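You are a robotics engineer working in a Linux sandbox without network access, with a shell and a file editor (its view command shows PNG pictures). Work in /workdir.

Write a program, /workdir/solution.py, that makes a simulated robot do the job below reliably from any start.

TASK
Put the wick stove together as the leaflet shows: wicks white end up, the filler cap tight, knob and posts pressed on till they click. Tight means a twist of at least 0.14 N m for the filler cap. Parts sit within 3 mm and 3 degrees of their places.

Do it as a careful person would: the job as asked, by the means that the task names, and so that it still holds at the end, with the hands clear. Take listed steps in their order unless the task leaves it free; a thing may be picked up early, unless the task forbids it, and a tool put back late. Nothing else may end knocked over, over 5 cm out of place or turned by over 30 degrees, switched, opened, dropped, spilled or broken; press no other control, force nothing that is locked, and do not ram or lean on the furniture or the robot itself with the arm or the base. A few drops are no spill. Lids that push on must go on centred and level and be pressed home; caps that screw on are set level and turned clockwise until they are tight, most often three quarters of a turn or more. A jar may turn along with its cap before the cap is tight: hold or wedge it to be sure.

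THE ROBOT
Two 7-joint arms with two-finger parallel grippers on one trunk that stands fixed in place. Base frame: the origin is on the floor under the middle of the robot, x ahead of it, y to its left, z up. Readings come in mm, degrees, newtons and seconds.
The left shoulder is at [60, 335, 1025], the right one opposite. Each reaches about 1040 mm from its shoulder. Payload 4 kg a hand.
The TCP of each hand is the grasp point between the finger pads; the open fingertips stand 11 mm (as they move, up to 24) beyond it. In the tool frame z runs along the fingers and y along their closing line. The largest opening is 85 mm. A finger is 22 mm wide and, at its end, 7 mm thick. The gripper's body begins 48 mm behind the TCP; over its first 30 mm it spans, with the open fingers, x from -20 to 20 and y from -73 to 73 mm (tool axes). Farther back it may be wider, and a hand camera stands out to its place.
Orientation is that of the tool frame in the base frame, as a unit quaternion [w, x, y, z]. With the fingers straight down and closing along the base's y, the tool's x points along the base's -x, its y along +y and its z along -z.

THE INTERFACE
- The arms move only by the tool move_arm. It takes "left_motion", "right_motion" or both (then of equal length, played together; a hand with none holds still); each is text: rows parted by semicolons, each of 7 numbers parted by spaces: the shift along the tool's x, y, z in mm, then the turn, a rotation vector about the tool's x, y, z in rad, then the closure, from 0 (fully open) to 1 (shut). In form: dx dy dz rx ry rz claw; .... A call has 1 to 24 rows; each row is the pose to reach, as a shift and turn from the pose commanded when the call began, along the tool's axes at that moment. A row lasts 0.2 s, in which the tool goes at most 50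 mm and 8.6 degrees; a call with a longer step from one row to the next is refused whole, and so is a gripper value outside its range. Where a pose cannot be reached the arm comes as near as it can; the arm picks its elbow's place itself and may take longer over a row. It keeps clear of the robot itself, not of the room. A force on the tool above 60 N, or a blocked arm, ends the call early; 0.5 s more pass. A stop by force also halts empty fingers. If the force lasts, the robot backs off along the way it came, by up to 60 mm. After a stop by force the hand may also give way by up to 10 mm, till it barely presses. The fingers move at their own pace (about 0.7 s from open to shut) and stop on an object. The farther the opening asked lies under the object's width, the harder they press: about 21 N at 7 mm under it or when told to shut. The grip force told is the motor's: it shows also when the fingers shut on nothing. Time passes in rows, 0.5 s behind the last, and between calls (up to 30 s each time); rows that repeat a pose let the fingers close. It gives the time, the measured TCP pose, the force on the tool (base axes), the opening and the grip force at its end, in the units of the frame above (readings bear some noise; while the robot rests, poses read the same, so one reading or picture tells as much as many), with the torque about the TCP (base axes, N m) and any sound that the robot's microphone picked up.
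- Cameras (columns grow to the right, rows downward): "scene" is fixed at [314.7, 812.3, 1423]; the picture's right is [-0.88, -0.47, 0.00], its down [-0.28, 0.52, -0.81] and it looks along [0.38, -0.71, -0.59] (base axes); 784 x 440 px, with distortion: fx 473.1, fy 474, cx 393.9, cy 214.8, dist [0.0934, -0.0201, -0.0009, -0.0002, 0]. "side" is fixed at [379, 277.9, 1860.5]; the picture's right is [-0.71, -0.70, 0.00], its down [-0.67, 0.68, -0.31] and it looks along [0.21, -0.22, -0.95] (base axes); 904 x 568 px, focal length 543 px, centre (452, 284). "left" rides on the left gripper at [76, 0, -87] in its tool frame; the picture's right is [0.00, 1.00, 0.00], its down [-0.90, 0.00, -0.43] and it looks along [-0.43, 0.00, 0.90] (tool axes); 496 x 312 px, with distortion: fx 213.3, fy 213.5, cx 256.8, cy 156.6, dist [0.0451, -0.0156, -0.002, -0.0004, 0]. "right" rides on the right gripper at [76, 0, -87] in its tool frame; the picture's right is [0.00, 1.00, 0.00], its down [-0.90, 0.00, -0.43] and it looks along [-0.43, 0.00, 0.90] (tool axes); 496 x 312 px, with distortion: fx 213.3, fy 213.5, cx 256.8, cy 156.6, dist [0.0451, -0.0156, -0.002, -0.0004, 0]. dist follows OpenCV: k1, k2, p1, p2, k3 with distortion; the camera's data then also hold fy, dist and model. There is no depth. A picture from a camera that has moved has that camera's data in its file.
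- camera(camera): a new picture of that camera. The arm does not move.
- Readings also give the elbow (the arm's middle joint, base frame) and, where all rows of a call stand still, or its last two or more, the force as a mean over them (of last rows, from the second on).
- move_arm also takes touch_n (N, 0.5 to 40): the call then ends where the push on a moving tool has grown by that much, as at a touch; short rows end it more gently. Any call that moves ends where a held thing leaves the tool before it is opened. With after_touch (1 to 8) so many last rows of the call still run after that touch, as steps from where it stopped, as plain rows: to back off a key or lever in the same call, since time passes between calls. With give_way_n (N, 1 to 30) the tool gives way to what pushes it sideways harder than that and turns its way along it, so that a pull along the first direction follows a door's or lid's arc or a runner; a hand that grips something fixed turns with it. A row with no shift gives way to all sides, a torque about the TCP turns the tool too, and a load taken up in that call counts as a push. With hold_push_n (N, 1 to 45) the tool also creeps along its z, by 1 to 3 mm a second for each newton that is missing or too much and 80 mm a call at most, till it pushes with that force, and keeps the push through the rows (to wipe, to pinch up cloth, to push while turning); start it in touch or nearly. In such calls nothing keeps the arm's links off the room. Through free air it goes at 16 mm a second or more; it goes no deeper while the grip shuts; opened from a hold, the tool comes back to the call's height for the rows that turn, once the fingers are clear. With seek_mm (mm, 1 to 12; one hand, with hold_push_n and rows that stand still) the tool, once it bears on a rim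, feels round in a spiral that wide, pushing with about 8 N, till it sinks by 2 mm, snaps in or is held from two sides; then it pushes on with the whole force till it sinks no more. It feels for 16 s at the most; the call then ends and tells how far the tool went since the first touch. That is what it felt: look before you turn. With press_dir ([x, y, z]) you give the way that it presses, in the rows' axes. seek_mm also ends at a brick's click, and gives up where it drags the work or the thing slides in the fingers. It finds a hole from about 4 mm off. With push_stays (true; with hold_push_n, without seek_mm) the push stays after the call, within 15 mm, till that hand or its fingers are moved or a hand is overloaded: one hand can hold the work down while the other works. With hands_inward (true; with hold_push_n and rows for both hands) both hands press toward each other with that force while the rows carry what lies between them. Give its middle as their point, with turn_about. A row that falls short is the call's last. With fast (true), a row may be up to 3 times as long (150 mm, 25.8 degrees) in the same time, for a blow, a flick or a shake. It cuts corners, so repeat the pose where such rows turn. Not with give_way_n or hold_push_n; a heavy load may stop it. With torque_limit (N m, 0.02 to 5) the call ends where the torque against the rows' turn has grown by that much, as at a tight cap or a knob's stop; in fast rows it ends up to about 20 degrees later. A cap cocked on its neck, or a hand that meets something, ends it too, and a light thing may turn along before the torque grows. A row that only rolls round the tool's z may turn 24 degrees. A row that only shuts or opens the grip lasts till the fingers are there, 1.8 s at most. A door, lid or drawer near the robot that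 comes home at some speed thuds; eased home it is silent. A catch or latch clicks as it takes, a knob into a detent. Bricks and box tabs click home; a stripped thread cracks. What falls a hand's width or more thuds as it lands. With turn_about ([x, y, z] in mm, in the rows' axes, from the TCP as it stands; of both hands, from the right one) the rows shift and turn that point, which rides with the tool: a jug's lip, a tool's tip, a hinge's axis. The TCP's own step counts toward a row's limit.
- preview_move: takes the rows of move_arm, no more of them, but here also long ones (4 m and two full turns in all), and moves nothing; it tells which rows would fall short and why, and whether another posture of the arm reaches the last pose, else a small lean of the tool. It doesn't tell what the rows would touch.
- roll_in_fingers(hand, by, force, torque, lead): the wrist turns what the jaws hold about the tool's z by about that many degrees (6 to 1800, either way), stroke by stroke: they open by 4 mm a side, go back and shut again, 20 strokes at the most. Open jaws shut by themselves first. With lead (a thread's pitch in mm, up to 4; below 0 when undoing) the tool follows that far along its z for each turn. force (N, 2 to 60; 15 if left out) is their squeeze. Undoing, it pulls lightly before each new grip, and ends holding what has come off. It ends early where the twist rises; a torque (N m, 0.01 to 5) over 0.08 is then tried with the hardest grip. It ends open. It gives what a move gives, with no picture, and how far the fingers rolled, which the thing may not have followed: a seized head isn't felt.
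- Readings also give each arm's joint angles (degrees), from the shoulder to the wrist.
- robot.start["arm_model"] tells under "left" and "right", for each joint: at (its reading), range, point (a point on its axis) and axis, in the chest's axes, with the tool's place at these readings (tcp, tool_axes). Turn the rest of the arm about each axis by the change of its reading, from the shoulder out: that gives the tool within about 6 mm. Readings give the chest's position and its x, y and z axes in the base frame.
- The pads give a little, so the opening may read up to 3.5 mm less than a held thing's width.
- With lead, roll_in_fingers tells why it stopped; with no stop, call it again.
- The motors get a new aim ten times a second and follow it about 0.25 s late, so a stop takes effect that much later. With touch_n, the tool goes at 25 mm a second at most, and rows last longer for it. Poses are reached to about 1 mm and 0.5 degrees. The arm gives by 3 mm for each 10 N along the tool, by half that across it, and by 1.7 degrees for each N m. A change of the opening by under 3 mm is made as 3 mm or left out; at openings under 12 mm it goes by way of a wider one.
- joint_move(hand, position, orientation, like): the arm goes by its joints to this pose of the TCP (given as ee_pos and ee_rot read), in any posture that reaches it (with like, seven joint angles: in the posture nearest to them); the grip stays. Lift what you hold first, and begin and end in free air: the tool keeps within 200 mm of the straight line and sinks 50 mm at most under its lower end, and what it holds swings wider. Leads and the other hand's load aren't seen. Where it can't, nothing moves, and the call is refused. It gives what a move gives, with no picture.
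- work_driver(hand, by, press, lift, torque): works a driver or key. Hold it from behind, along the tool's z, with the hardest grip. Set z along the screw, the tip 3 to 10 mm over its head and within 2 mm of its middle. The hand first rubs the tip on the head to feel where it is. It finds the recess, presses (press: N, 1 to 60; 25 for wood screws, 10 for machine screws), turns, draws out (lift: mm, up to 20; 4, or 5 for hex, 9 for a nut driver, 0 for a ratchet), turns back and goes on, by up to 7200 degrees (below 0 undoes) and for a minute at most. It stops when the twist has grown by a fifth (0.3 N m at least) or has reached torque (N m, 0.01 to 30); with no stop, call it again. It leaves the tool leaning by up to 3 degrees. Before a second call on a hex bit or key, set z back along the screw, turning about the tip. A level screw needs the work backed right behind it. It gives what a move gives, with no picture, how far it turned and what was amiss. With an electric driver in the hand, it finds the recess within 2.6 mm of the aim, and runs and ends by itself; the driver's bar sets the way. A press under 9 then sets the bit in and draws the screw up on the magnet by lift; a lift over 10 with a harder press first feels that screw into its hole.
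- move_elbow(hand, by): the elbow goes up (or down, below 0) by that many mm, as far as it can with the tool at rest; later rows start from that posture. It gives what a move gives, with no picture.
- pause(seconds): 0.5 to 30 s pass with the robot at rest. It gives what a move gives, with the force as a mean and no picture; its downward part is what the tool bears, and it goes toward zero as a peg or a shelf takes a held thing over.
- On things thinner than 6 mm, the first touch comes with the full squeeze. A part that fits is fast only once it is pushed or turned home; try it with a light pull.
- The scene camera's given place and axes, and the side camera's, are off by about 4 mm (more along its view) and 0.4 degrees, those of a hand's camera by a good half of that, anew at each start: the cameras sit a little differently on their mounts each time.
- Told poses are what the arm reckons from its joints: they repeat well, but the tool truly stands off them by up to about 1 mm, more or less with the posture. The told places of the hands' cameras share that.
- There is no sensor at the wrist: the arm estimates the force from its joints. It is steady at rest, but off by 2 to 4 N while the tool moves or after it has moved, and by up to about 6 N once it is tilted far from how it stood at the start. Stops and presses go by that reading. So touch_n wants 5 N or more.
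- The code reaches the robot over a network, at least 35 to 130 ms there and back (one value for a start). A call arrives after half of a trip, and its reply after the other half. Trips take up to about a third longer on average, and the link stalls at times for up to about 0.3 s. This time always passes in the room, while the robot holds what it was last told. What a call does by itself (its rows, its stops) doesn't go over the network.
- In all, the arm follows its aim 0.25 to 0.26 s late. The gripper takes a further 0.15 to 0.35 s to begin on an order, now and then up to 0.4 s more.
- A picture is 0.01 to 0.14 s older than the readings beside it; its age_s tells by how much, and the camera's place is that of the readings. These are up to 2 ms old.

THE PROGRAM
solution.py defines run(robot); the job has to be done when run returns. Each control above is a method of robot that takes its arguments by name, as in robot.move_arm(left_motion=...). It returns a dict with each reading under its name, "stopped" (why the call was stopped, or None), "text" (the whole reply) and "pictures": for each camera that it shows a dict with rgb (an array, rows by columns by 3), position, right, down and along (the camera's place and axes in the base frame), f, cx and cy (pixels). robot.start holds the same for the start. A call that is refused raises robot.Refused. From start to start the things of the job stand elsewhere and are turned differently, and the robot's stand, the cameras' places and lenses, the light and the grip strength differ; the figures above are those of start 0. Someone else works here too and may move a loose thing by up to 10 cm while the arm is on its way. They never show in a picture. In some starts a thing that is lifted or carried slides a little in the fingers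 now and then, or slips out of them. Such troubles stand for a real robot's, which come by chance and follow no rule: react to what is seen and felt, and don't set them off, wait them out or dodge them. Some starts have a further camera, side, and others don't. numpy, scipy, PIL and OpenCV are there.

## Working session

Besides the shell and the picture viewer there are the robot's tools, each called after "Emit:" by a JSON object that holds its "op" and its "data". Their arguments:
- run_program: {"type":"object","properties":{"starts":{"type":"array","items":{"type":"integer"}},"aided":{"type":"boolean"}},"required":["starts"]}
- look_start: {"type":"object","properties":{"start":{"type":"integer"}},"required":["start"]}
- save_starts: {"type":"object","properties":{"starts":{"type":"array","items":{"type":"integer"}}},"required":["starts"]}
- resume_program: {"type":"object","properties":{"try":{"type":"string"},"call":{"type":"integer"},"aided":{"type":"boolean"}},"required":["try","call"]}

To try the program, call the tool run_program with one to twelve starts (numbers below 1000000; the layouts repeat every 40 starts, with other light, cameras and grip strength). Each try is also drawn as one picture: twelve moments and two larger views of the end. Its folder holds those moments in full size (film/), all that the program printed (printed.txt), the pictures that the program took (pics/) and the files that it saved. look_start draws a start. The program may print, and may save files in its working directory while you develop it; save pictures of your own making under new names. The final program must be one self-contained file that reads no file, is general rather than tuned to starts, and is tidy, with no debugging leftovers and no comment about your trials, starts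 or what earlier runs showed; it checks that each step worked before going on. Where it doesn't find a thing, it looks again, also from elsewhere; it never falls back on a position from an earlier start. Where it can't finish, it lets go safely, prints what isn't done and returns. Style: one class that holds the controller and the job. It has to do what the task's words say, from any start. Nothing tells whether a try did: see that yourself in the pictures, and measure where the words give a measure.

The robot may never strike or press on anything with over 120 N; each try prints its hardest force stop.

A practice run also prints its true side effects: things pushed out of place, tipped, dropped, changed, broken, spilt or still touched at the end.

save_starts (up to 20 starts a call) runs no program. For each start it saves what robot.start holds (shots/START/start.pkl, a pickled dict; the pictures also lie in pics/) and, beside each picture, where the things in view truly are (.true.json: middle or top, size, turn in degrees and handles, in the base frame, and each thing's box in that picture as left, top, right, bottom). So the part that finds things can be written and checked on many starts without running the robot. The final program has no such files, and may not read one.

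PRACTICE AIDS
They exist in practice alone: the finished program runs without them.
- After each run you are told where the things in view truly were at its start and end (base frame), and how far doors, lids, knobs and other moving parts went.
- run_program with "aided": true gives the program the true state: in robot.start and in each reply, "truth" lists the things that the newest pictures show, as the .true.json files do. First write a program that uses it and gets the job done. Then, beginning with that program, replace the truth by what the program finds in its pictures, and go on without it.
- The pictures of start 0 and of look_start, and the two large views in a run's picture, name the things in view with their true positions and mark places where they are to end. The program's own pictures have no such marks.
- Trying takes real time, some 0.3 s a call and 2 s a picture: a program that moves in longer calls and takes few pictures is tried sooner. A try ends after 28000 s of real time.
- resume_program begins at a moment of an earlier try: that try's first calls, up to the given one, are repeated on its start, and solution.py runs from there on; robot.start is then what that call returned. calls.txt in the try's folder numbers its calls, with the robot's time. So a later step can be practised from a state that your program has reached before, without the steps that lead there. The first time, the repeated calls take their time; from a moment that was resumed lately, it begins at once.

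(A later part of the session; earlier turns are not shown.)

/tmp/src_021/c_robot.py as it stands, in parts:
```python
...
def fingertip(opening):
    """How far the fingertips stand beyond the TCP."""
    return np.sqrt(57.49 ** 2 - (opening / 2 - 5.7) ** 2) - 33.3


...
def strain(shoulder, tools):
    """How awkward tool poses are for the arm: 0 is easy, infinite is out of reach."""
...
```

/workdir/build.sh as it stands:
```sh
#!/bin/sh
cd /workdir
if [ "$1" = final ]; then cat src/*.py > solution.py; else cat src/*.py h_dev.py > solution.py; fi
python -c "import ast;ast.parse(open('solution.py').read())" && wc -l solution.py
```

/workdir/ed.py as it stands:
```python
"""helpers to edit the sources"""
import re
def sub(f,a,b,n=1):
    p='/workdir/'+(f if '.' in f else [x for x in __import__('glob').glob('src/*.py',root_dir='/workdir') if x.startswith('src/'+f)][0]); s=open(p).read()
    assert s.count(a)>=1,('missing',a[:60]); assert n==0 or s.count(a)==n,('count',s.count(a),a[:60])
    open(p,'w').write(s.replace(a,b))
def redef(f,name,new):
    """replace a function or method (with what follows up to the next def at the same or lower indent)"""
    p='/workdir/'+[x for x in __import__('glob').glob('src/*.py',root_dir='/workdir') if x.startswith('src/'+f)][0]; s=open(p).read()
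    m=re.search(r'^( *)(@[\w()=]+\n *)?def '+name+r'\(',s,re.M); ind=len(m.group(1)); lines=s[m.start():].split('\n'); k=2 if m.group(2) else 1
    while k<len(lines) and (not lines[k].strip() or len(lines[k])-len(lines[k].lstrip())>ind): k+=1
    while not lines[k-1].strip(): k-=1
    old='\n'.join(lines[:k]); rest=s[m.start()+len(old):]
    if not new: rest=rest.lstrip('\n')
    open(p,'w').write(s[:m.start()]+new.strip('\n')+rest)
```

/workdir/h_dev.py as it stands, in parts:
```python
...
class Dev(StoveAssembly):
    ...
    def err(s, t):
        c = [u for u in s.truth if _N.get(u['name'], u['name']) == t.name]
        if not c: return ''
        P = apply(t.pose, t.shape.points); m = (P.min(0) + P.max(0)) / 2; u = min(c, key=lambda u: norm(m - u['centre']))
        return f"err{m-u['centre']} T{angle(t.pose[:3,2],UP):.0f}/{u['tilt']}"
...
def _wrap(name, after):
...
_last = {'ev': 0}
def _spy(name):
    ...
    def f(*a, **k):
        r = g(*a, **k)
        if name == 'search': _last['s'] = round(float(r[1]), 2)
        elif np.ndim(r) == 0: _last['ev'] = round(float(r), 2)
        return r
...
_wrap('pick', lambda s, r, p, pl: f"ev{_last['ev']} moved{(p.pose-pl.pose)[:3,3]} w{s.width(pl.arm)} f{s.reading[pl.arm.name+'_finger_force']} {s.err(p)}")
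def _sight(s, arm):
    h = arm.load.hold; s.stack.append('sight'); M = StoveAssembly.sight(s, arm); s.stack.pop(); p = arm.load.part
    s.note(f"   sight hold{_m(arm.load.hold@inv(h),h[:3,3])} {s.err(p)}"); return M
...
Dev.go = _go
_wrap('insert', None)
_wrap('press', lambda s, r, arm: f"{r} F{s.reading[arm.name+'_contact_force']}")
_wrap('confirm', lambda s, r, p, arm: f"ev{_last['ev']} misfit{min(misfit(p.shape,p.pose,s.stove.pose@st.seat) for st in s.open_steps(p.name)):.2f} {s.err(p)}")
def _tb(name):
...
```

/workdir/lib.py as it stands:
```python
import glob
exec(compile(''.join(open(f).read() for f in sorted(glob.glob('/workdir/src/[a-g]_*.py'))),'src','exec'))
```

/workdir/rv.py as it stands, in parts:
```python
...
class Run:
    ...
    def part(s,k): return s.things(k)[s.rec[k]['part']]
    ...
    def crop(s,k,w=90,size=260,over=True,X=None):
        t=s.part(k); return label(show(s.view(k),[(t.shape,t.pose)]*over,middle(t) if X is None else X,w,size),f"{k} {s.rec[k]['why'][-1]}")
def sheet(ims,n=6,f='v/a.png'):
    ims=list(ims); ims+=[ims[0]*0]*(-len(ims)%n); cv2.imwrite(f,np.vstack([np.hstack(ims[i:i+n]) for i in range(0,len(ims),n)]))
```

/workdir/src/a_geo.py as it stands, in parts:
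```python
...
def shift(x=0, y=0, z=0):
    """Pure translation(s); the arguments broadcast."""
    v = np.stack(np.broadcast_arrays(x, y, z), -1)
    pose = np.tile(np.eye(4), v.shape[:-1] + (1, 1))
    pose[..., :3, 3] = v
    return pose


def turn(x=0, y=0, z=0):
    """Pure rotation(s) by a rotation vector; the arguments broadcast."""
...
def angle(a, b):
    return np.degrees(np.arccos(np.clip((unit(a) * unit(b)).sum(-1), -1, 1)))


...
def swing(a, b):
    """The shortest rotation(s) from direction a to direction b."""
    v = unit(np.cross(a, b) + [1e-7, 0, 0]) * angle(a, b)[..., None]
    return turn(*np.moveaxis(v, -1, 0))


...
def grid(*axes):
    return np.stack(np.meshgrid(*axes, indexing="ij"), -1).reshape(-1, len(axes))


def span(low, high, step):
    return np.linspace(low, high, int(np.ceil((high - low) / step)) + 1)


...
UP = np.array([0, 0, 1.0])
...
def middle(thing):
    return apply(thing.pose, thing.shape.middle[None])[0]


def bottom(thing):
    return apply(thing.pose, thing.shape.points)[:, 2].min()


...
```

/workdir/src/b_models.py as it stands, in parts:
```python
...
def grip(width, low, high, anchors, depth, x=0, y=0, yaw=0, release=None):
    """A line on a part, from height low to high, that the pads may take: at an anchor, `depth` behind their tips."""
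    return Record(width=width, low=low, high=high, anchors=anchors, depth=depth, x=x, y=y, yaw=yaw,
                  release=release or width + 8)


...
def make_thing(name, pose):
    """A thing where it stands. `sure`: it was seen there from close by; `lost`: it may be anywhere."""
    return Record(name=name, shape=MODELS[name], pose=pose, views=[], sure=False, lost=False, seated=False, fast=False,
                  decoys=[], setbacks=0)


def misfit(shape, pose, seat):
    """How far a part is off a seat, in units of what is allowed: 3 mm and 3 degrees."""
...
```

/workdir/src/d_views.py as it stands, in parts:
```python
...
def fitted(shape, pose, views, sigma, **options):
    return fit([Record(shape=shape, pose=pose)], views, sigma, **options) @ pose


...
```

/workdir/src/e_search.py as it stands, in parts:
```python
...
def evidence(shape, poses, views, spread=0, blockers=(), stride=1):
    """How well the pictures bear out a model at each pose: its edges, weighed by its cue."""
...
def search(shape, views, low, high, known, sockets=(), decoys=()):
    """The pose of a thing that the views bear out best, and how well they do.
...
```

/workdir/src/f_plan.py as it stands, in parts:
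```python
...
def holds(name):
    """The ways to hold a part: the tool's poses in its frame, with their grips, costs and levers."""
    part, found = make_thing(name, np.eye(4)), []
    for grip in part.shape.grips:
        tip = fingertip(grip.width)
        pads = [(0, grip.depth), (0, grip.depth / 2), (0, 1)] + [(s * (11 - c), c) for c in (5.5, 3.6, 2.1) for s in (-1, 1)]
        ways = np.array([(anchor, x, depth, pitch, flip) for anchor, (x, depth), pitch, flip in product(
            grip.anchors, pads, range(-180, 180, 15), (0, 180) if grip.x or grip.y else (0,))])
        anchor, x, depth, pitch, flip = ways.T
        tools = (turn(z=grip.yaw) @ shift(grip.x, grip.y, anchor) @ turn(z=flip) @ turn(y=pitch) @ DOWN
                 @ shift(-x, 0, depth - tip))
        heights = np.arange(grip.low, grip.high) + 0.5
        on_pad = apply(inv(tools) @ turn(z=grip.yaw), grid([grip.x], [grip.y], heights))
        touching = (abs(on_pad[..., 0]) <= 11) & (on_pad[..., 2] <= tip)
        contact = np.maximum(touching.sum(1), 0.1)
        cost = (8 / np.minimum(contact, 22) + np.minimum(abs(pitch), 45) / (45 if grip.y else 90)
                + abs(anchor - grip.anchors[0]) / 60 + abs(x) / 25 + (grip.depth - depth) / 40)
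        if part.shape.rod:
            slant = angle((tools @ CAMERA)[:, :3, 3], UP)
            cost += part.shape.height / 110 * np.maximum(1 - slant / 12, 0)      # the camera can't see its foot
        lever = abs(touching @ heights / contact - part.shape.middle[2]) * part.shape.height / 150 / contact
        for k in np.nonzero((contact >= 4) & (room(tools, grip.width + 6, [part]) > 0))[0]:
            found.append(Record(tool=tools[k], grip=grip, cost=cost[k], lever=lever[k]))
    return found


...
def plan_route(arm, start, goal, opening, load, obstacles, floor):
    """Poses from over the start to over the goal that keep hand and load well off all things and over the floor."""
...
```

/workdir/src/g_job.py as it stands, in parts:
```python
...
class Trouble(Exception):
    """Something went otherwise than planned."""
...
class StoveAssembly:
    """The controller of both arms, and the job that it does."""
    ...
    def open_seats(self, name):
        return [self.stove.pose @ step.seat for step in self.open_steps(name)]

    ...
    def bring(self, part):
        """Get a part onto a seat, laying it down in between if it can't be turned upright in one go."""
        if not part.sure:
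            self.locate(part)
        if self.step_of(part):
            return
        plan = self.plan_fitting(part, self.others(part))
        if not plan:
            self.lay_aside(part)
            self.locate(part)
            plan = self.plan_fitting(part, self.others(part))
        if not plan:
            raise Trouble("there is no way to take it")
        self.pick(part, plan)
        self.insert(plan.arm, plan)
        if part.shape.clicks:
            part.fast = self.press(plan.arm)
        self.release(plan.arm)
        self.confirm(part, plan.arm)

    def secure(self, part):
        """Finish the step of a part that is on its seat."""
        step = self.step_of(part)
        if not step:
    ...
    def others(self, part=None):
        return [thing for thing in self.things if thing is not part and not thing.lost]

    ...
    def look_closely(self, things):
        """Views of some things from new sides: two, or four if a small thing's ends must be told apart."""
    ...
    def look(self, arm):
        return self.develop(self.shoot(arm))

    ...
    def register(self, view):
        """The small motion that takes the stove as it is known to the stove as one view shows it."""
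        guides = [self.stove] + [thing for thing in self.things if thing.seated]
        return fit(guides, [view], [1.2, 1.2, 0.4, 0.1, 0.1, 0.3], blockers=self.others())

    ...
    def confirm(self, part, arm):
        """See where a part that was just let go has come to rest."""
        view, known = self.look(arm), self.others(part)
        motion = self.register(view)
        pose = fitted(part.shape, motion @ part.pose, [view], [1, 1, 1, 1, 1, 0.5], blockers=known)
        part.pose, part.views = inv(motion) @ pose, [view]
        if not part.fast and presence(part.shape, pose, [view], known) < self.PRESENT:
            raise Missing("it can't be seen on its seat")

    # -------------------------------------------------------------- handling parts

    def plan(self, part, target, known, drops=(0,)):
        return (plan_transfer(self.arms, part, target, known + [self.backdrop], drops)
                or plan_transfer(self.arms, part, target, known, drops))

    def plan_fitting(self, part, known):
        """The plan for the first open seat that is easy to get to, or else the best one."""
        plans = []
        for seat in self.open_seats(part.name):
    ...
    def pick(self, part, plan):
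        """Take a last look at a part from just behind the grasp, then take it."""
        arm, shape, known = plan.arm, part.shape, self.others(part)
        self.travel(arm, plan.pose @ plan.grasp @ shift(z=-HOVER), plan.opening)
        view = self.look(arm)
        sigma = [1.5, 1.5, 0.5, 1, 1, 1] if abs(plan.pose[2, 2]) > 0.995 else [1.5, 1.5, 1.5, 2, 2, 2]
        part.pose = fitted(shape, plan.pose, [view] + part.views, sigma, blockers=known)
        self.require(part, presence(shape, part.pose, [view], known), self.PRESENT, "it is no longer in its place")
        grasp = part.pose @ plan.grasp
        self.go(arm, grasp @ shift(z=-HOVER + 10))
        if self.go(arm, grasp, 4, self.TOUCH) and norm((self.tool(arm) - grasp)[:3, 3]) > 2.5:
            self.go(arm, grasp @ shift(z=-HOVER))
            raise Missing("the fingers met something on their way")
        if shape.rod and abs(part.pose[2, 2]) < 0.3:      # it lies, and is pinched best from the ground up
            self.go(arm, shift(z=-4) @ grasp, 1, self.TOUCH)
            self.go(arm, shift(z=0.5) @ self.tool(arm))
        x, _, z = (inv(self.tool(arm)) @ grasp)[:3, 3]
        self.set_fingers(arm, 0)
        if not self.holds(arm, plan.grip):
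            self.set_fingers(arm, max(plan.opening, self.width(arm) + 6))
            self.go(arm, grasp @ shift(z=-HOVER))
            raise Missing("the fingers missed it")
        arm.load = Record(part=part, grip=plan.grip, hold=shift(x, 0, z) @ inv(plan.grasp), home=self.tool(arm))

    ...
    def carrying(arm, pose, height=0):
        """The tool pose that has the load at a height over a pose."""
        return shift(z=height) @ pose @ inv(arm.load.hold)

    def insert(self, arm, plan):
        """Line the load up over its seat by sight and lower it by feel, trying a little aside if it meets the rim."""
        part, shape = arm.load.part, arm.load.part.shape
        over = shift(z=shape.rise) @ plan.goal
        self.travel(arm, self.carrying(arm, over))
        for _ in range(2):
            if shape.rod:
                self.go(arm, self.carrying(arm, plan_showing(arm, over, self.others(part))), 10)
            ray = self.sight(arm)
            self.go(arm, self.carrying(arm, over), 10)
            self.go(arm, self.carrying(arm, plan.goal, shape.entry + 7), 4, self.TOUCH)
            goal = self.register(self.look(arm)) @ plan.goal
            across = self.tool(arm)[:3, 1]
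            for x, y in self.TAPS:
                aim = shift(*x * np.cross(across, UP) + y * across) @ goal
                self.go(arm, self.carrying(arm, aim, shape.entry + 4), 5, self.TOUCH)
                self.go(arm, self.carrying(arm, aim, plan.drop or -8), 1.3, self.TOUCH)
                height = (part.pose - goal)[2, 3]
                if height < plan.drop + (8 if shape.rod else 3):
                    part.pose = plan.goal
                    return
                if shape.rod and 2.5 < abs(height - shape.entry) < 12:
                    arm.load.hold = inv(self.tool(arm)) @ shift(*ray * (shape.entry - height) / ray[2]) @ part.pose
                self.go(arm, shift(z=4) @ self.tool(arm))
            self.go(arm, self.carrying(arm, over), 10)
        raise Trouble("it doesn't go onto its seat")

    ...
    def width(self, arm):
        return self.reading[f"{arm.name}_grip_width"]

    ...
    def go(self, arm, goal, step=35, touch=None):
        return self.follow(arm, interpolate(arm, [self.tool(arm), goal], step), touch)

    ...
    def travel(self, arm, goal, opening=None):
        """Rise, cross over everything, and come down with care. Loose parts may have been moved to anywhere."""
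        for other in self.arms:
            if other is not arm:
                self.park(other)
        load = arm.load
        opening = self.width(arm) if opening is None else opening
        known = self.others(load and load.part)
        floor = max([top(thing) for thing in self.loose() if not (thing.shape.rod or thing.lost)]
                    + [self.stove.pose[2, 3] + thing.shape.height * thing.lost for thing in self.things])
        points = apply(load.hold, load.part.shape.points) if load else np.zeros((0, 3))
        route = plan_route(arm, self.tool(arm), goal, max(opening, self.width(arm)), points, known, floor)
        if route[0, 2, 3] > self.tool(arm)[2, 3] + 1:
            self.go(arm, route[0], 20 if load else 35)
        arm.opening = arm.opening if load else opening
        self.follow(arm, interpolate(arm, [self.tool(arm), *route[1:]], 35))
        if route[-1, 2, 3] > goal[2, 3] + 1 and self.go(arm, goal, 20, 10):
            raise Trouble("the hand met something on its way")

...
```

```bash
cd /workdir && python - <<'E'
from ed import *
redef('g_','sight','''
    def sight(self, arm, view):
        """See how the load sits in the fingers, which let it slide and swivel; one held by its wall droops, too."""
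        tool, load = self.tool(arm), arm.load
        shape, known, wall = load.part.shape, self.others(load.part), bool(load.grip.y)
        pads = tool @ shift(z=fingertip(load.grip.width) - load.grip.depth)
        pivot = shift(*pads[:3, 3]) @ swing(tool[:3, 2], -UP) @ shift(*-tool[:3, 3]) @ tool
        blind = shape.rod and angle(view.eye - load.part.pose[:3, 3], UP) < 7
        sigma = [0.3, 0.2, 0.1, 0.2, 0.15, 0.4] if blind else [0.6, 0.2, 0.9, 0.4 + 0.8 * wall, 2, 0.4]
        slide, droop, swivel = grid(span(0, 8 * (not shape.rod), 4), span(-9 * wall, 9 * wall, 1.5),
                                    span(-6 * wall, 6 * wall, 2)).T
        poses = shift(z=-slide) @ pivot @ turn(droop, swivel) @ inv(pivot) @ tool @ load.hold
        odds = 1 - slide / 34 - abs(droop) / 100 - abs(swivel) / 200
        best = np.argsort(-evidence(shape, poses, [view], 2, known, 2) * odds)[:6]
        poses = np.array([fitted(shape, pose, [view], sigma, reaches=(6, 4, 3, 2, 1.5, 1.5), blockers=known, pivot=pivot)
                          for pose in poses[best]])
        load.part.pose = poses[np.argmax(evidence(shape, poses, [view], 0, known) * odds[best])]
        load.hold = inv(tool) @ load.part.pose
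''')
sub('g_','''            ray = self.sight(arm)
            self.go(arm, self.carrying(arm, over), 10)
            self.go(arm, self.carrying(arm, plan.goal, shape.entry + 7), 4, self.TOUCH)
            goal = self.register(self.look(arm)) @ plan.goal
''','''            view = self.look(arm)
            self.sight(arm, view)
            ray = part.pose[:3, 3] - view.eye
            self.go(arm, self.carrying(arm, over), 10)
            self.go(arm, self.carrying(arm, plan.goal, shape.entry + 7), 4, self.TOUCH)
            view = self.look(arm)
            if plan.grip.y:
                self.sight(arm, view)
            goal = self.register(view) @ plan.goal
''')
sub('g_','''        self.confirm(part, plan.arm)

    def secure''','''        self.confirm(part, plan.arm)
        if not (part.shape.rod or part.shape.mouth):
            self.inspect(part)

    def secure''')
sub('g_','''    # -------------------------------------------------------------- handling parts
''','''    def inspect(self, part):
        """Look at a large part on its seat from two more sides, which show if it sits askew."""
        region = self.region(middle(part), 20, bottom(part) - self.stove.pose[2, 3] + 15)
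        pose, _ = search(part.shape, self.look_closely([part]), *region, self.others(part), [part.pose])
        if min(misfit(part.shape, pose, place) for place in [part.pose] + self.open_seats(part.name)) > 1:
            raise Trouble("it sits askew")

    # -------------------------------------------------------------- handling parts
''')
sub('g_','''        route = plan_route(arm, self.tool(arm), goal, max(opening, self.width(arm)), points, known, floor)
''','''        for level in (floor, 0):
            route = plan_route(arm, self.tool(arm), goal, max(opening, self.width(arm)), points, known, level)
            if strain(arm.shoulder, route[1:]).max() < np.inf:
                break
''')
sub('f_','+ abs(x) / 25 + (grip.depth - depth) / 40)','+ abs(x) / 25 + (grip.depth - depth) / (10 if grip.y else 40))')
sub('h_dev.py','def _sight(s, arm):','def _sight(s, arm, view):')
sub('h_dev.py','M = StoveAssembly.sight(s, arm)','M = StoveAssembly.sight(s, arm, view)')
sub('h_dev.py',"_wrap('insert', None)","""_wrap('insert', None)
_wrap('inspect', lambda s, r, p: f"{_last} misfit{min(misfit(p.shape,_found[0],x) for x in [p.pose]+s.open_seats(p.name)):.2f} {s.err(make_thing(p.name,_found[0]))}")
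_found = [None]""")
sub('h_dev.py',"if name == 'search': _last['s'] = round(float(r[1]), 2)","if name == 'search': _last['s'] = round(float(r[1]), 2); _found[0] = r[0]")
E
grep -n "why=" h_dev.py | cut -c1-120; python - <<'E'
import sys; sys.path.insert(0,'/workdir')
from lib import *
print(span(0,0,4),span(-0,0,1.5),span(0,8,4))
E
```

```text
39:        s.rec.append(dict(k=s.npic, why=tuple(s.stack), hand=arm.name, tool=sh.tool, opening=sh.opening, things=s.sta
[0.] [0.] [0. 4. 8.]
```

```bash
cd /workdir && python - <<'E'
from ed import *
sub('h_dev.py',"h = arm.load.hold; s.stack.append('sight');","h = arm.load.hold; s.rec[-1]['why'] += ('sight',); s.stack.append('sight');")
E
./build.sh && cp -r src /tmp/src_024
```

```text
1749 solution.py
```

Emit:
{"op": "run_program", "data": {"starts": [74,75,76,77,79,80,41,106], "aided": true}}

```text
start 74: the program ran to its end; ended at 1454 s after 653 calls; force stops 0; side effects: none; picture: runs/024_start74/film.png
truly, at the start (base frame, mm): stove wick middle [434.0, 420.0, 774.0], turned -90.0 degrees; stove wick middle [434.0, 384.0, 774.0], turned -90.0 degrees; stove wick middle [434.0, 348.0, 774.0], turned -90.0 degrees; stove wick middle [434.0, 312.0, 774.0], turned -90.0 degrees; stove wick middle [474.0, 420.0, 774.0], turned -90.0 degrees; stove wick middle [474.0, 384.0, 774.0], turned -90.0 degrees; stove wick middle [474.0, 348.0, 774.0], turned -90.0 degrees; stove wick middle [474.0, 312.0, 774.0], turned -90.0 degrees; inner chimney middle [500.0, -93.0, 784.0], turned -65.0 degrees; outer chimney middle [608.0, -82.0, 787.0], turned -86.0 degrees; heat shield middle [643.0, -224.0, 794.0], turned -94.0 degrees; flame spreader middle [450.0, -250.0, 755.0], turned 167.0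 degrees; pan support middle [649.0, 431.0, 752.0], turned -111.0 degrees; filler cap middle [459.0, 572.0, 744.0], turned 171.0 degrees; wick knob middle [440.0, 248.0, 750.0], turned 92.0 degrees; support post middle [554.0, -180.0, 824.0], turned -90.0 degrees
truly, at the end (base frame, mm): inner chimney middle [615.0, 130.0, 891.0], turned -17.0 degrees; outer chimney middle [614.0, 130.0, 894.0], turned -67.0 degrees; heat shield middle [614.0, 129.0, 901.0], turned -138.0 degrees; flame spreader middle [615.0, 130.0, 940.0], turned 102.0 degrees; pan support middle [614.0, 131.0, 969.0], turned -90.0 degrees; filler cap middle [566.0, 213.0, 834.0], turned 2.0 degrees; wick knob middle [566.0, 47.0, 839.0], turned 81.0 degrees; support post middle [659.0, 208.0, 887.0], turned 15.0 degrees; support post middle [524.0, 130.0, 887.0], turned -30.0 degrees; support post middle [659.0, 52.0, 887.0], turned -12.0 degrees; dish brush middle [0.0, -548.0, 930.0], turned 180.0 degrees
flame spreader: it is no longer in its place.
post: it slipped out of the fingers.
The stove is put together.

start 75: the program ran to its end; ended at 1479 s after 675 calls; force stops 0; side effects: none; picture: runs/024_start75/film.png
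truly, at the start (base frame, mm): stove wick middle [484.0, 420.0, 774.0], turned -90.0 degrees; stove wick middle [484.0, 384.0, 774.0], turned -90.0 degrees; stove wick middle [484.0, 348.0, 774.0], turned -90.0 degrees; stove wick middle [484.0, 312.0, 774.0], turned -90.0 degrees; stove wick middle [524.0, 420.0, 774.0], turned -90.0 degrees; stove wick middle [524.0, 384.0, 774.0], turned -90.0 degrees; stove wick middle [524.0, 348.0, 774.0], turned -90.0 degrees; stove wick middle [524.0, 312.0, 774.0], turned -90.0 degrees; inner chimney middle [470.0, -131.0, 784.0], turned 148.0 degrees; outer chimney middle [734.0, -70.0, 787.0], turned -90.0 degrees; heat shield middle [719.0, -215.0, 794.0], turned -90.0 degrees; flame spreader middle [524.0, -235.0, 755.0], turned 127.0 degrees; pan support middle [691.0, 452.0, 752.0], turned -106.0 degrees; filler cap middle [517.0, 520.0, 750.0], turned 79.0 degrees; wick knob middle [573.0, -63.0, 750.0], turned -38.0 degrees; support post middle [604.0, -180.0, 824.0], turned -90.0 degrees
truly, at the end (base frame, mm): stove wick middle [700.0, 116.0, 836.0], turned -62.0 degrees; stove wick middle [650.0, 95.0, 836.0], turned -127.0 degrees; stove wick middle [630.0, 145.0, 836.0], turned 152.0 degrees; stove wick middle [679.0, 165.0, 836.0], turned -172.0 degrees; stove wick middle [679.0, 95.0, 836.0], turned -97.0 degrees; stove wick middle [629.0, 116.0, 836.0], turned -126.0 degrees; stove wick middle [650.0, 165.0, 836.0], turned -155.0 degrees; stove wick middle [699.0, 145.0, 836.0], turned 4.0 degrees; inner chimney middle [665.0, 130.0, 891.0], turned -129.0 degrees; outer chimney middle [663.0, 130.0, 894.0], turned -89.0 degrees; heat shield middle [665.0, 130.0, 901.0], turned -104.0 degrees; flame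 spreader middle [666.0, 130.0, 940.0], turned 175.0 degrees; pan support middle [665.0, 130.0, 969.0], turned 150.0 degrees; filler cap middle [616.0, 213.0, 834.0], turned -71.0 degrees; wick knob middle [617.0, 47.0, 839.0], turned -29.0 degrees; support post middle [709.0, 208.0, 887.0], turned 6.0 degrees
filler cap: it is no longer in its place.
flame spreader: it slipped out of the fingers.
post: it is no longer in its place.
The stove is put together.

start 76: the program ran to its end; ended at 1596 s after 727 calls; force stops 0; side effects: none; picture: runs/024_start76/film.png
truly, at the start (base frame, mm): stove wick middle [534.0, 420.0, 774.0], turned -90.0 degrees; stove wick middle [534.0, 384.0, 774.0], turned -90.0 degrees; stove wick middle [534.0, 348.0, 774.0], turned -90.0 degrees; stove wick middle [534.0, 312.0, 774.0], turned -90.0 degrees; stove wick middle [574.0, 420.0, 774.0], turned -90.0 degrees; stove wick middle [574.0, 384.0, 774.0], turned -90.0 degrees; stove wick middle [574.0, 348.0, 774.0], turned -90.0 degrees; stove wick middle [574.0, 312.0, 774.0], turned -90.0 degrees; inner chimney middle [640.0, -60.0, 784.0], turned -166.0 degrees; outer chimney middle [784.0, -70.0, 787.0], turned -90.0 degrees; heat shield middle [769.0, -215.0, 794.0], turned -90.0 degrees; flame spreader middle [550.0, -147.0, 755.0], turned -143.0 degrees; pan support middle [783.0, 466.0, 752.0], turned 180.0 degrees; filler cap middle [507.0, 554.0, 750.0], turned 154.0 degrees; wick knob middle [544.0, 27.0, 750.0], turned 22.0 degrees; support post middle [654.0, -180.0, 824.0], turned -90.0 degrees
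truly, at the end (base frame, mm): stove wick middle [679.0, 116.0, 836.0], turned -169.0 degrees; stove wick middle [749.0, 145.0, 836.0], turned -19.0 degrees; inner chimney middle [714.0, 130.0, 891.0], turned -151.0 degrees; outer chimney middle [714.0, 130.0, 894.0], turned -77.0 degrees; heat shield middle [714.0, 129.0, 901.0], turned -111.0 degrees; flame spreader middle [715.0, 130.0, 940.0], turned -82.0 degrees; pan support middle [714.0, 131.0, 969.0], turned 150.0 degrees; filler cap middle [666.0, 213.0, 834.0], turned 25.0 degrees; wick knob middle [667.0, 47.0, 839.0], turned -60.0 degrees; support post middle [759.0, 208.0, 887.0], turned -81.0 degrees; support post middle [624.0, 130.0, 887.0], turned -35.0 degrees; support post middle [760.0, 52.0, 887.0], turned 56.0 degrees; dish brush middle [100.0, -548.0, 930.0], turned -180.0 degrees; dish rack middle [130.0, -798.0, 973.0], turned -180.0 degrees
wick: it slipped out of the fingers.
outer chimney: the fingers missed it.
The stove is put together.

start 77: the program ran to its end; ended at 1252 s after 580 calls; force stops 0; side effects: none; picture: runs/024_start77/film.png
truly, at the start (base frame, mm): stove wick middle [384.0, 220.0, 774.0], turned -90.0 degrees; stove wick middle [384.0, 184.0, 774.0], turned -90.0 degrees; stove wick middle [384.0, 148.0, 774.0], turned -90.0 degrees; stove wick middle [384.0, 112.0, 774.0], turned -90.0 degrees; stove wick middle [424.0, 220.0, 774.0], turned -90.0 degrees; stove wick middle [424.0, 184.0, 774.0], turned -90.0 degrees; stove wick middle [424.0, 148.0, 774.0], turned -90.0 degrees; stove wick middle [424.0, 112.0, 774.0], turned -90.0 degrees; inner chimney middle [354.0, -6.0, 784.0], turned -144.0 degrees; outer chimney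 middle [687.0, -261.0, 787.0], turned 10.0 degrees; heat shield middle [619.0, -415.0, 794.0], turned -90.0 degrees; flame spreader middle [384.0, -135.0, 755.0], turned -70.0 degrees; pan support middle [579.0, 205.0, 752.0], turned -90.0 degrees; filler cap middle [444.0, 372.0, 744.0], turned 25.0 degrees; wick knob middle [549.0, -319.0, 750.0], turned -51.0 degrees; support post middle [504.0, -380.0, 824.0], turned -90.0 degrees
truly, at the end (base frame, mm): stove wick middle [599.0, -85.0, 836.0], turned 83.0 degrees; stove wick middle [550.0, -105.0, 836.0], turned -104.0 degrees; stove wick middle [529.0, -55.0, 836.0], turned -114.0 degrees; stove wick middle [579.0, -35.0, 836.0], turned -107.0 degrees; stove wick middle [579.0, -105.0, 836.0], turned -89.0 degrees; stove wick middle [529.0, -85.0, 836.0], turned 88.0 degrees; stove wick middle [550.0, -35.0, 836.0], turned -116.0 degrees; stove wick middle [599.0, -55.0, 836.0], turned -115.0 degrees; inner chimney middle [565.0, -69.0, 891.0], turned -118.0 degrees; outer chimney middle [564.0, -70.0, 894.0], turned 63.0 degrees; heat shield middle [564.0, -70.0, 901.0], turned -45.0 degrees; flame spreader middle [565.0, -69.0, 940.0], turned 179.0 degrees; pan support middle [564.0, -69.0, 969.0], turned -90.0 degrees; filler cap middle [516.0, 13.0, 834.0], turned -124.0 degrees; wick knob middle [516.0, -153.0, 839.0], turned -84.0 degrees; support post middle [609.0, 8.0, 887.0], turned 23.0 degrees
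The stove is put together.

start 79: the program ran to its end; ended at 1304 s after 604 calls; force stops 0; side effects: none; picture: runs/024_start79/film.png
truly, at the start (base frame, mm): stove wick middle [484.0, 270.0, 774.0], turned -90.0 degrees; stove wick middle [484.0, 234.0, 774.0], turned -90.0 degrees; stove wick middle [484.0, 198.0, 774.0], turned -90.0 degrees; stove wick middle [484.0, 162.0, 774.0], turned -90.0 degrees; stove wick middle [524.0, 270.0, 774.0], turned -90.0 degrees; stove wick middle [524.0, 234.0, 774.0], turned -90.0 degrees; stove wick middle [524.0, 198.0, 774.0], turned -90.0 degrees; stove wick middle [524.0, 162.0, 774.0], turned -90.0 degrees; inner chimney middle [445.0, -8.0, 784.0], turned -20.0 degrees; outer chimney middle [790.0, -279.0, 787.0], turned -2.0 degrees; heat shield middle [710.0, -466.0, 793.0], turned -10.0 degrees; flame spreader middle [445.0, -416.0, 755.0], turned 119.0 degrees; pan support middle [681.0, 303.0, 752.0], turned -179.0 degrees; filler cap middle [473.0, 424.0, 744.0], turned -71.0 degrees; wick knob middle [493.0, -264.0, 750.0], turned 91.0 degrees; support post middle [604.0, -330.0, 824.0], turned -90.0 degrees
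truly, at the end (base frame, mm): stove wick middle [700.0, -35.0, 836.0], turned -174.0 degrees; stove wick middle [650.0, -55.0, 836.0], turned -141.0 degrees; stove wick middle [630.0, -6.0, 836.0], turned -147.0 degrees; stove wick middle [679.0, 15.0, 836.0], turned -168.0 degrees; stove wick middle [679.0, -55.0, 836.0], turned -35.0 degrees; stove wick middle [629.0, -35.0, 836.0], turned -72.0 degrees; stove wick middle [650.0, 15.0, 836.0], turned -135.0 degrees; stove wick middle [700.0, -6.0, 836.0], turned -130.0 degrees; inner chimney middle [665.0, -20.0, 891.0], turned 56.0 degrees; outer chimney middle [664.0, -20.0, 894.0], turned 25.0 degrees; heat shield middle [664.0, -21.0, 901.0], turned 63.0 degrees; flame spreader middle [666.0, -20.0, 940.0], turned -44.0 degrees; pan support middle [665.0, -20.0, 969.0], turned 150.0 degrees; filler cap middle [616.0, 63.0, 834.0], turned 121.0 degrees; wick knob middle [617.0, -103.0, 839.0], turned 60.0 degrees; support post middle [709.0, 58.0, 887.0], turned 88.0 degrees
The stove is put together.

start 80: the program ran to its end; ended at 1441 s after 655 calls; force stops 0; side effects: none; picture: runs/024_start80/film.png
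truly, at the start (base frame, mm): stove wick middle [584.0, 320.0, 774.0], turned -90.0 degrees; stove wick middle [584.0, 284.0, 774.0], turned -90.0 degrees; stove wick middle [584.0, 248.0, 774.0], turned -90.0 degrees; stove wick middle [584.0, 212.0, 774.0], turned -90.0 degrees; stove wick middle [624.0, 320.0, 774.0], turned -90.0 degrees; stove wick middle [624.0, 284.0, 774.0], turned -90.0 degrees; stove wick middle [624.0, 248.0, 774.0], turned -90.0 degrees; stove wick middle [624.0, 212.0, 774.0], turned -90.0 degrees; inner chimney middle [584.0, -399.0, 784.0], turned -105.0 degrees; outer chimney middle [728.0, -184.0, 787.0], turned 177.0 degrees; heat shield middle [817.0, -372.0, 794.0], turned 87.0 degrees; flame spreader middle [556.0, -149.0, 755.0], turned -112.0 degrees; pan support middle [791.0, 339.0, 752.0], turned -153.0 degrees; filler cap middle [583.0, 414.0, 750.0], turned 127.0 degrees; wick knob middle [593.0, 25.0, 750.0], turned 54.0 degrees; support post middle [704.0, -280.0, 824.0], turned -90.0 degrees
truly, at the end (base frame, mm): stove wick middle [800.0, 15.0, 836.0], turned -39.0 degrees; stove wick middle [750.0, -5.0, 836.0], turned -167.0 degrees; stove wick middle [779.0, 65.0, 836.0], turned -124.0 degrees; stove wick middle [779.0, -5.0, 836.0], turned -37.0 degrees; stove wick middle [729.0, 15.0, 836.0], turned -26.0 degrees; stove wick middle [750.0, 65.0, 836.0], turned -43.0 degrees; stove wick middle [799.0, 45.0, 836.0], turned -137.0 degrees; inner chimney middle [765.0, 30.0, 891.0], turned -122.0 degrees; outer chimney middle [764.0, 31.0, 894.0], turned -107.0 degrees; heat shield middle [765.0, 30.0, 901.0], turned 91.0 degrees; flame spreader middle [765.0, 30.0, 940.0], turned -49.0 degrees; pan support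 middle [764.0, 31.0, 969.0], turned 150.0 degrees; filler cap middle [716.0, 113.0, 834.0], turned 23.0 degrees; wick knob middle [716.0, -53.0, 839.0], turned 106.0 degrees; support post middle [674.0, 30.0, 887.0], turned -25.0 degrees; support post middle [809.0, -48.0, 887.0], turned 35.0 degrees
knob: it slipped out of the fingers.
The stove is put together.

start 41: the program ran to its end; ended at 1245 s after 580 calls; force stops 0; side effects: none; picture: runs/024_start41/film.png
truly, at the start (base frame, mm): stove wick middle [434.0, 270.0, 774.0], turned -90.0 degrees; stove wick middle [434.0, 234.0, 774.0], turned -90.0 degrees; stove wick middle [434.0, 198.0, 774.0], turned -90.0 degrees; stove wick middle [434.0, 162.0, 774.0], turned -90.0 degrees; stove wick middle [474.0, 270.0, 774.0], turned -90.0 degrees; stove wick middle [474.0, 234.0, 774.0], turned -90.0 degrees; stove wick middle [474.0, 198.0, 774.0], turned -90.0 degrees; stove wick middle [474.0, 162.0, 774.0], turned -90.0 degrees; inner chimney middle [446.0, -44.0, 784.0], turned 94.0 degrees; outer chimney middle [621.0, -219.0, 787.0], turned 115.0 degrees; heat shield middle [649.0, -398.0, 794.0], turned 12.0 degrees; flame spreader middle [492.0, -446.0, 755.0], turned 140.0 degrees; pan support middle [668.0, 243.0, 752.0], turned 111.0 degrees; filler cap middle [404.0, 408.0, 750.0], turned -47.0 degrees; wick knob middle [456.0, 52.0, 750.0], turned -167.0 degrees; support post middle [554.0, -330.0, 824.0], turned -90.0 degrees
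truly, at the end (base frame, mm): stove wick middle [649.0, -34.0, 836.0], turned -132.0 degrees; stove wick middle [599.0, -55.0, 836.0], turned -127.0 degrees; stove wick middle [579.0, -6.0, 836.0], turned 178.0 degrees; stove wick middle [629.0, 15.0, 836.0], turned -141.0 degrees; stove wick middle [629.0, -55.0, 836.0], turned -54.0 degrees; stove wick middle [579.0, -34.0, 836.0], turned -104.0 degrees; stove wick middle [600.0, 15.0, 836.0], turned -175.0 degrees; stove wick middle [649.0, -5.0, 836.0], turned -171.0 degrees; inner chimney middle [614.0, -19.0, 891.0], turned 150.0 degrees; outer chimney middle [614.0, -19.0, 894.0], turned 126.0 degrees; heat shield middle [615.0, -20.0, 901.0], turned 4.0 degrees; flame spreader middle [614.0, -19.0, 940.0], turned -101.0 degrees; pan support middle [614.0, -19.0, 969.0], turned 30.0 degrees; filler cap middle [566.0, 63.0, 834.0], turned 151.0 degrees; wick knob middle [566.0, -103.0, 839.0], turned 109.0 degrees; support post middle [659.0, 58.0, 887.0], turned 27.0 degrees
The stove is put together.

start 106: the program ran to its end; ended at 2568 s after 1336 calls; force stops 0; side effects: none; picture: runs/024_start106/film.png
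truly, at the start (base frame, mm): stove wick middle [434.0, 320.0, 774.0], turned -90.0 degrees; stove wick middle [434.0, 284.0, 774.0], turned -90.0 degrees; stove wick middle [434.0, 248.0, 774.0], turned -90.0 degrees; stove wick middle [434.0, 212.0, 774.0], turned -90.0 degrees; stove wick middle [474.0, 320.0, 774.0], turned -90.0 degrees; stove wick middle [474.0, 284.0, 774.0], turned -90.0 degrees; stove wick middle [474.0, 248.0, 774.0], turned -90.0 degrees; stove wick middle [474.0, 212.0, 774.0], turned -90.0 degrees; inner chimney middle [423.0, -286.0, 784.0], turned 169.0 degrees; outer chimney middle [684.0, -170.0, 787.0], turned -90.0 degrees; heat shield middle [669.0, -315.0, 794.0], turned -90.0 degrees; flame spreader middle [403.0, -73.0, 755.0], turned -54.0 degrees; pan support middle [629.0, 305.0, 752.0], turned -90.0 degrees; filler cap middle [434.0, 447.0, 750.0], turned -72.0 degrees; wick knob middle [532.0, -206.0, 750.0], turned 76.0 degrees; support post middle [554.0, -280.0, 824.0], turned -90.0 degrees
truly, at the end (base frame, mm): stove wick middle [650.0, 16.0, 837.0], turned -129.0 degrees; stove wick middle [600.0, -4.0, 836.0], turned -176.0 degrees; stove wick middle [579.0, 46.0, 836.0], turned -149.0 degrees; stove wick middle [629.0, 67.0, 836.0], turned -128.0 degrees; stove wick middle [642.0, 16.0, 859.0], turned 152.0 degrees; stove wick middle [579.0, 16.0, 836.0], turned -118.0 degrees; stove wick middle [600.0, 66.0, 836.0], turned -54.0 degrees; stove wick middle [649.0, 46.0, 836.0], turned -170.0 degrees; inner chimney middle [614.0, 31.0, 891.0], turned -66.0 degrees; outer chimney middle [614.0, 30.0, 894.0], turned -4.0 degrees; heat shield middle [613.0, 31.0, 901.0], turned 13.0 degrees; flame spreader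 middle [615.0, 31.0, 940.0], turned -52.0 degrees; pan support middle [614.0, 32.0, 969.0], turned -90.0 degrees; filler cap middle [567.0, 114.0, 834.0], turned -86.0 degrees; support post middle [660.0, 109.0, 887.0], turned 5.0 degrees; support post middle [524.0, 31.0, 887.0], turned -24.0 degrees
inner chimney: it doesn't go onto its seat.
inner chimney: it doesn't go onto its seat.
flame spreader: it sits askew.
outer chimney: it doesn't go onto its seat.
outer chimney: it doesn't go onto its seat.
outer chimney: it slipped out of the fingers.
outer chimney: it doesn't go onto its seat.
outer chimney: it doesn't go onto its seat.
outer chimney: it doesn't go onto its seat.
outer chimney: it doesn't go onto its seat.
post: the arm didn't get there.
pan support: there is no way to take it.
The stove is put together.
```

```bash
cd /workdir && cut -c1-190 runs/024_start106/log.txt | sed -n 14,100p
```

```text
94/24    sight hold[-1.2 -0.   2.7]r[ 0.  -1.7 -0. ] err[-0.8  1.5 -2.8] T2/1
97/25   register [ 0.4 -0.1  0.1]r[-0. -0. -0.] err[-0.2  1.2 -2.9] T0/3
99/25    tap True z87.5 F[-0.9, 0.2, 2.8]
102/26  confirm ev0.2 misfit0.05 err[-0.4  1.1 -0.8] T0/0
162/27    ! ['stopped: the twist at the wrist rose to the torque asked for']
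165/27    ! ['stopped: the twist at the wrist rose to the torque asked for']
168/27    ! ['stopped: the twist at the wrist rose to the torque asked for']
172/28   confirm ev0.2 misfit0.27 err[-0.2  1.1 -1.1] T0/0
172/28  tighten done
179/30 locate wick rack [-159.4  235.2   32. ] T0 {'ev': 0.2, 's': 0.36} 
198/38  plan_fitting wick right c1.3 w7.6/23.6 pitch15 at[-3.9  0.  69.6] drop10
204/39  pick ev0.31 moved[-0.1 -0.2 -0. ] w8.2 f21.2 err[-0.8 -0.1 -0.4] T1/0
209/40    sight hold[-0.7 -0.1  0.4]r[ 0.1 -1.1  0. ] err[-1.3  0.5 -0.6] T1/1
212/41   register [-0.3  0.1  0. ]r[ 0.  -0.   0.1] err[-1.6  0.6 -0.6] T0/1
215/41    tap False z72.5 F[-1.7, -2.0, -0.9]
218/42  confirm ev0.21 misfit0.19 err[-0.2  0.1 -0.4] T0/0
218/42  plan_fitting wick right c1.3 w7.6/23.6 pitch15 at[-3.9  0.  69.6] drop10
224/43  pick ev0.28 moved[-0.2  0.2  0.2] w8.2 f21.9 err[-0.6  0.2 -0.2] T0/0
228/44    sight hold[-1.  -0.2 -0. ]r[ 0.2 -1.2  0. ] err[-1.6  0.8 -0.8] T1/0
231/45   register [-0.2  0.1  0.1]r[0.  0.  0.2] err[-0.6  0.6 -0.6] T0/1
234/45    tap False z71.6 F[0.8, -1.4, -0.2]
237/46  confirm ev0.23 misfit0.14 err[-1.2  0.3 -0.5] T0/0
237/46  plan_fitting wick left c1.4 w7.6/23.6 pitch0 at[ 0.   0.  70.2] drop18
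245/47  pick ev0.55 moved[ 0.5 -0.2  0.1] w8.2 f22.0 err[ 0.  -0.1 -0.3] T0/0
250/48    sight hold[-1.1 -0.2  0.6]r[ 0.2 -1.4  0. ] err[-0.7  0.  -1.1] T2/0
253/49   register [ 0.3 -0.1 -0.1]r[ 0.  -0.1 -0.1] err[-0.9  0.7 -1. ] T0/2
256/49    tap False z79.5 F[-0.8, 0.4, 0.5]
259/50  confirm ev0.21 misfit0.08 err[-1.2  0.8 -0.5] T0/0
259/50  plan_fitting wick left c1.2 w7.6/23.6 pitch0 at[ 0.   0.  70.2] drop18
265/51  pick ev0.42 moved[0.2 0.1 0. ] w7.4 f21.5 err[-0.2  0.1 -0.3] T0/0
269/52    sight hold[-0.9 -0.2  0.2]r[ 0.1 -1.   0. ] err[-0.1 -0.2 -0.7] T1/0
272/53   register [ 0.8 -0.7  0.2]r[-0.1 -0.  -0.1] err[-0.4 -0.2 -0. ] T0/1
275/53    tap False z80.5 F[-1.0, 1.4, 1.9]
278/54  confirm ev0.34 misfit0.07 err[-1.1  0.4 -0.5] T0/0
278/54  plan_fitting wick left c1.1 w7.6/23.6 pitch0 at[ 0.   0.  70.2] drop18
284/55  pick ev0.54 moved[ 0.6 -0.   0.2] w7.4 f21.6 err[-0.  -0.2 -0.2] T1/0
289/56    sight hold[-1.5 -0.1  0.7]r[ 0.1 -2.   0. ] err[-0.1 -0.4 -0.1] T2/1
292/57   register [ 0.6 -0.4 -0.1]r[-0.1 -0.  -0.2] err[-0.3  0.4 -0.1] T0/1
295/57    tap False z79.1 F[0.5, 1.2, 0.5]
298/58  confirm ev0.23 misfit0.12 err[-0.7  1.2 -0.5] T0/0
298/58  plan_fitting wick left c1.3 w7.6/23.6 pitch15 at[-2.8 -2.8 69.6] drop10
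304/59  pick ev0.47 moved[0.5 0.1 0. ] w7.4 f21.8 err[ 0.   0.1 -0.3] T0/0
309/60    sight hold[-1.5 -0.1  0.5]r[ 0.  -1.6 -0. ] err[-0.2  0.2  0.1] T1/1
312/61   register [ 0.8 -0.8 -0.1]r[-0.1 -0.  -0.2] err[-0.6  0.   0.1] T0/1
315/61    tap False z71.7 F[1.1, 4.4, 3.5]
318/62  confirm ev0.38 misfit0.10 err[-0.6  0.6 -0.6] T0/0
318/62  plan_fitting wick left c1.4 w7.6/23.6 pitch15 at[ 3.8  1.  69.6] drop10
324/63  pick ev0.47 moved[ 0.2 -0.6  0.1] w7.4 f22.1 err[-0.1 -0.6 -0.2] T0/0
329/64    sight hold[2.3 0.4 0.7]r[-0.3  2.2 -0.1] err[ 0.1 -1.2 13.8] T2/2
332/65   register [ 0.8 -0.9  0.2]r[-0.  -0.  -0.1] err[ 0.4 -1.3 14. ] T0/4
334/65    tap True z120.7 F[-3.6, 0.1, 0.1]
337/65    tap True z120.6 F[-0.2, -0.5, 1.0]
340/65    tap True z120.8 F[-2.2, -0.5, 1.4]
343/65    tap True z120.2 F[-0.1, 0.2, 0.7]
346/65    tap True z120.2 F[-1.9, 1.0, 1.6]
349/65    tap True z120.2 F[-1.4, -0.6, 0.6]
352/65    tap True z119.4 F[-3.6, 0.2, 1.2]
356/66    sight hold[ 0.2  0.  -0.1]r[-0.   0.4 -0. ] err[ 1.7 -5.  12.2] T0/11
359/67   register [ 0.9 -0.5  0.2]r[-0.  -0.  -0.1] err[ 2.9 -5.5 12.3] T0/13
361/67    tap True z127.3 F[-1.2, -1.3, 1.2]
364/67    tap True z126.9 F[-0.4, 2.0, 1.3]
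367/67    tap True z124.9 F[-2.0, 1.0, 1.2]
370/67    tap True z122.4 F[-1.2, 1.1, 1.1]
374/67    tap False z72.1 F[-2.0, 0.6, 3.5]
377/68  confirm ev0.13 misfit0.27 err[29.4  0.3 -0.5] T0/0
377/68  plan_fitting wick left c1.5 w7.6/23.6 pitch30 at[ 7.6  0.  68.1] drop18
383/69  pick ev0.61 moved[-0.1 -0.1  0.2] w8.2 f21.5 err[-0.3 -0.1 -0.1] T0/0
388/70    sight hold[-1.5 -0.4  0.9]r[ 0.2 -1.7 -0.1] err[-0.8  0.2  0.1] T2/1
391/71   register [ 0.4 -1.7 -0.1]r[ 0.   0.1 -0.2] err[-0.9 -0.4 -0.5] T0/2
394/71    tap False z79.8 F[-3.3, -0.3, 1.1]
397/72  confirm ev0.35 misfit0.09 err[-0.8  1.4 -0.6] T0/0
404/74  locate inner chimney [-190.6 -316.7   42.6] T0 {'ev': 0.35, 's': 0.41} err[-0.5  0.2  0.2] T0/0
404/74  plan_fitting inner chimney right c1.2 w58/74 pitch15 at[-1.1 -1.1 76. ] drop0
413/75  pick ev0.22 moved[-0.2  0.4 -0.1] w57.7 f22.2 err[-0.8  0.5  0.1] T0/0
418/76    sight hold[-1.2  0.3  1.5]r[-0.2 -0.3  0. ] err[ 1.   0.6 -1.1] T0/0
421/77   register [ 0.6 -0.   0.2]r[0.  0.  0.1] err[ 0.3  0.3 -1.7] T0/0
423/77    tap True z116.7 F[0.4, -2.5, 1.0]
426/77    tap True z118.2 F[-0.6, 0.4, 0.7]
429/77    tap True z118.0 F[-0.5, -1.0, 0.9]
432/77    tap True z119.1 F[-1.0, -2.1, 2.2]
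435/77    tap True z119.0 F[-0.2, -1.3, 0.9]
438/77    tap True z118.6 F[-1.7, -2.6, 1.6]
441/77    tap True z118.4 F[0.1, -1.6, 1.2]
444/78    sight hold[-1.4 -0.8 -1.2]r[ 0.5 -0.6 -0.1] err[-2.   0.7 -0.3] T1/10
447/79   register [ 0.7 -0.2  0.2]r[-0.   0.   0.1] err[-2.1  0.6  0. ] T0/9
449/79    tap True z120.1 F[0.2, -0.9, 1.2]
452/79    tap True z120.0 F[-0.6, -1.2, 0.4]
```

```bash
cd /workdir && python - <<'E'
from rv import *
R=Run('024_start106')
ims=[R.crop(k,w=90,size=370) for k in (60,64,65,66)]+[R.crop(k,w=90,size=370,over=False) for k in (60,64,67,68)]
sheet(ims,4)
E
grep -h "confirm ev" runs/02[2-4]_*/log.txt | wc -l; python - <<'E'
import glob,re,numpy as np
E={}
for f in glob.glob('/workdir/runs/02[2-4]_*/log.txt'):
    cur=None
    for l in open(f):
        m=re.search(r'plan_fitting ([a-z ]+?) (left|right)',l)
        if m: cur=m.group(1)
        m=re.search(r'confirm ev([\d.]+)',l)
        if m: E.setdefault(cur,[]).append(float(m.group(1)))
for k,v in E.items(): print(k,len(v),np.sort(v)[:12],np.median(v))
E
```

```text
452
knob 24 [0.15 0.21 0.23 0.29 0.35 0.35 0.36 0.37 0.37 0.37 0.37 0.38] 0.38
filler cap 48 [0.2  0.2  0.2  0.21 0.21 0.21 0.21 0.21 0.21 0.21 0.21 0.22] 0.23
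wick 192 [0.12 0.13 0.13 0.14 0.14 0.14 0.15 0.15 0.15 0.15 0.15 0.16] 0.23
inner chimney 24 [0.2  0.21 0.21 0.22 0.22 0.22 0.23 0.23 0.24 0.24 0.25 0.25] 0.26
flame spreader 24 [0.22 0.24 0.24 0.24 0.24 0.25 0.25 0.25 0.26 0.27 0.27 0.27] 0.275
outer chimney 24 [0.15 0.18 0.18 0.19 0.19 0.19 0.2  0.2  0.21 0.21 0.21 0.22] 0.225
heat shield 24 [0.2  0.21 0.21 0.22 0.22 0.22 0.23 0.23 0.23 0.23 0.23 0.24] 0.24
post 69 [0.13 0.14 0.14 0.15 0.15 0.15 0.16 0.16 0.16 0.16 0.16 0.16] 0.2
pan support 23 [0.23 0.28 0.29 0.3  0.31 0.31 0.31 0.31 0.31 0.31 0.31 0.31] 0.31
```

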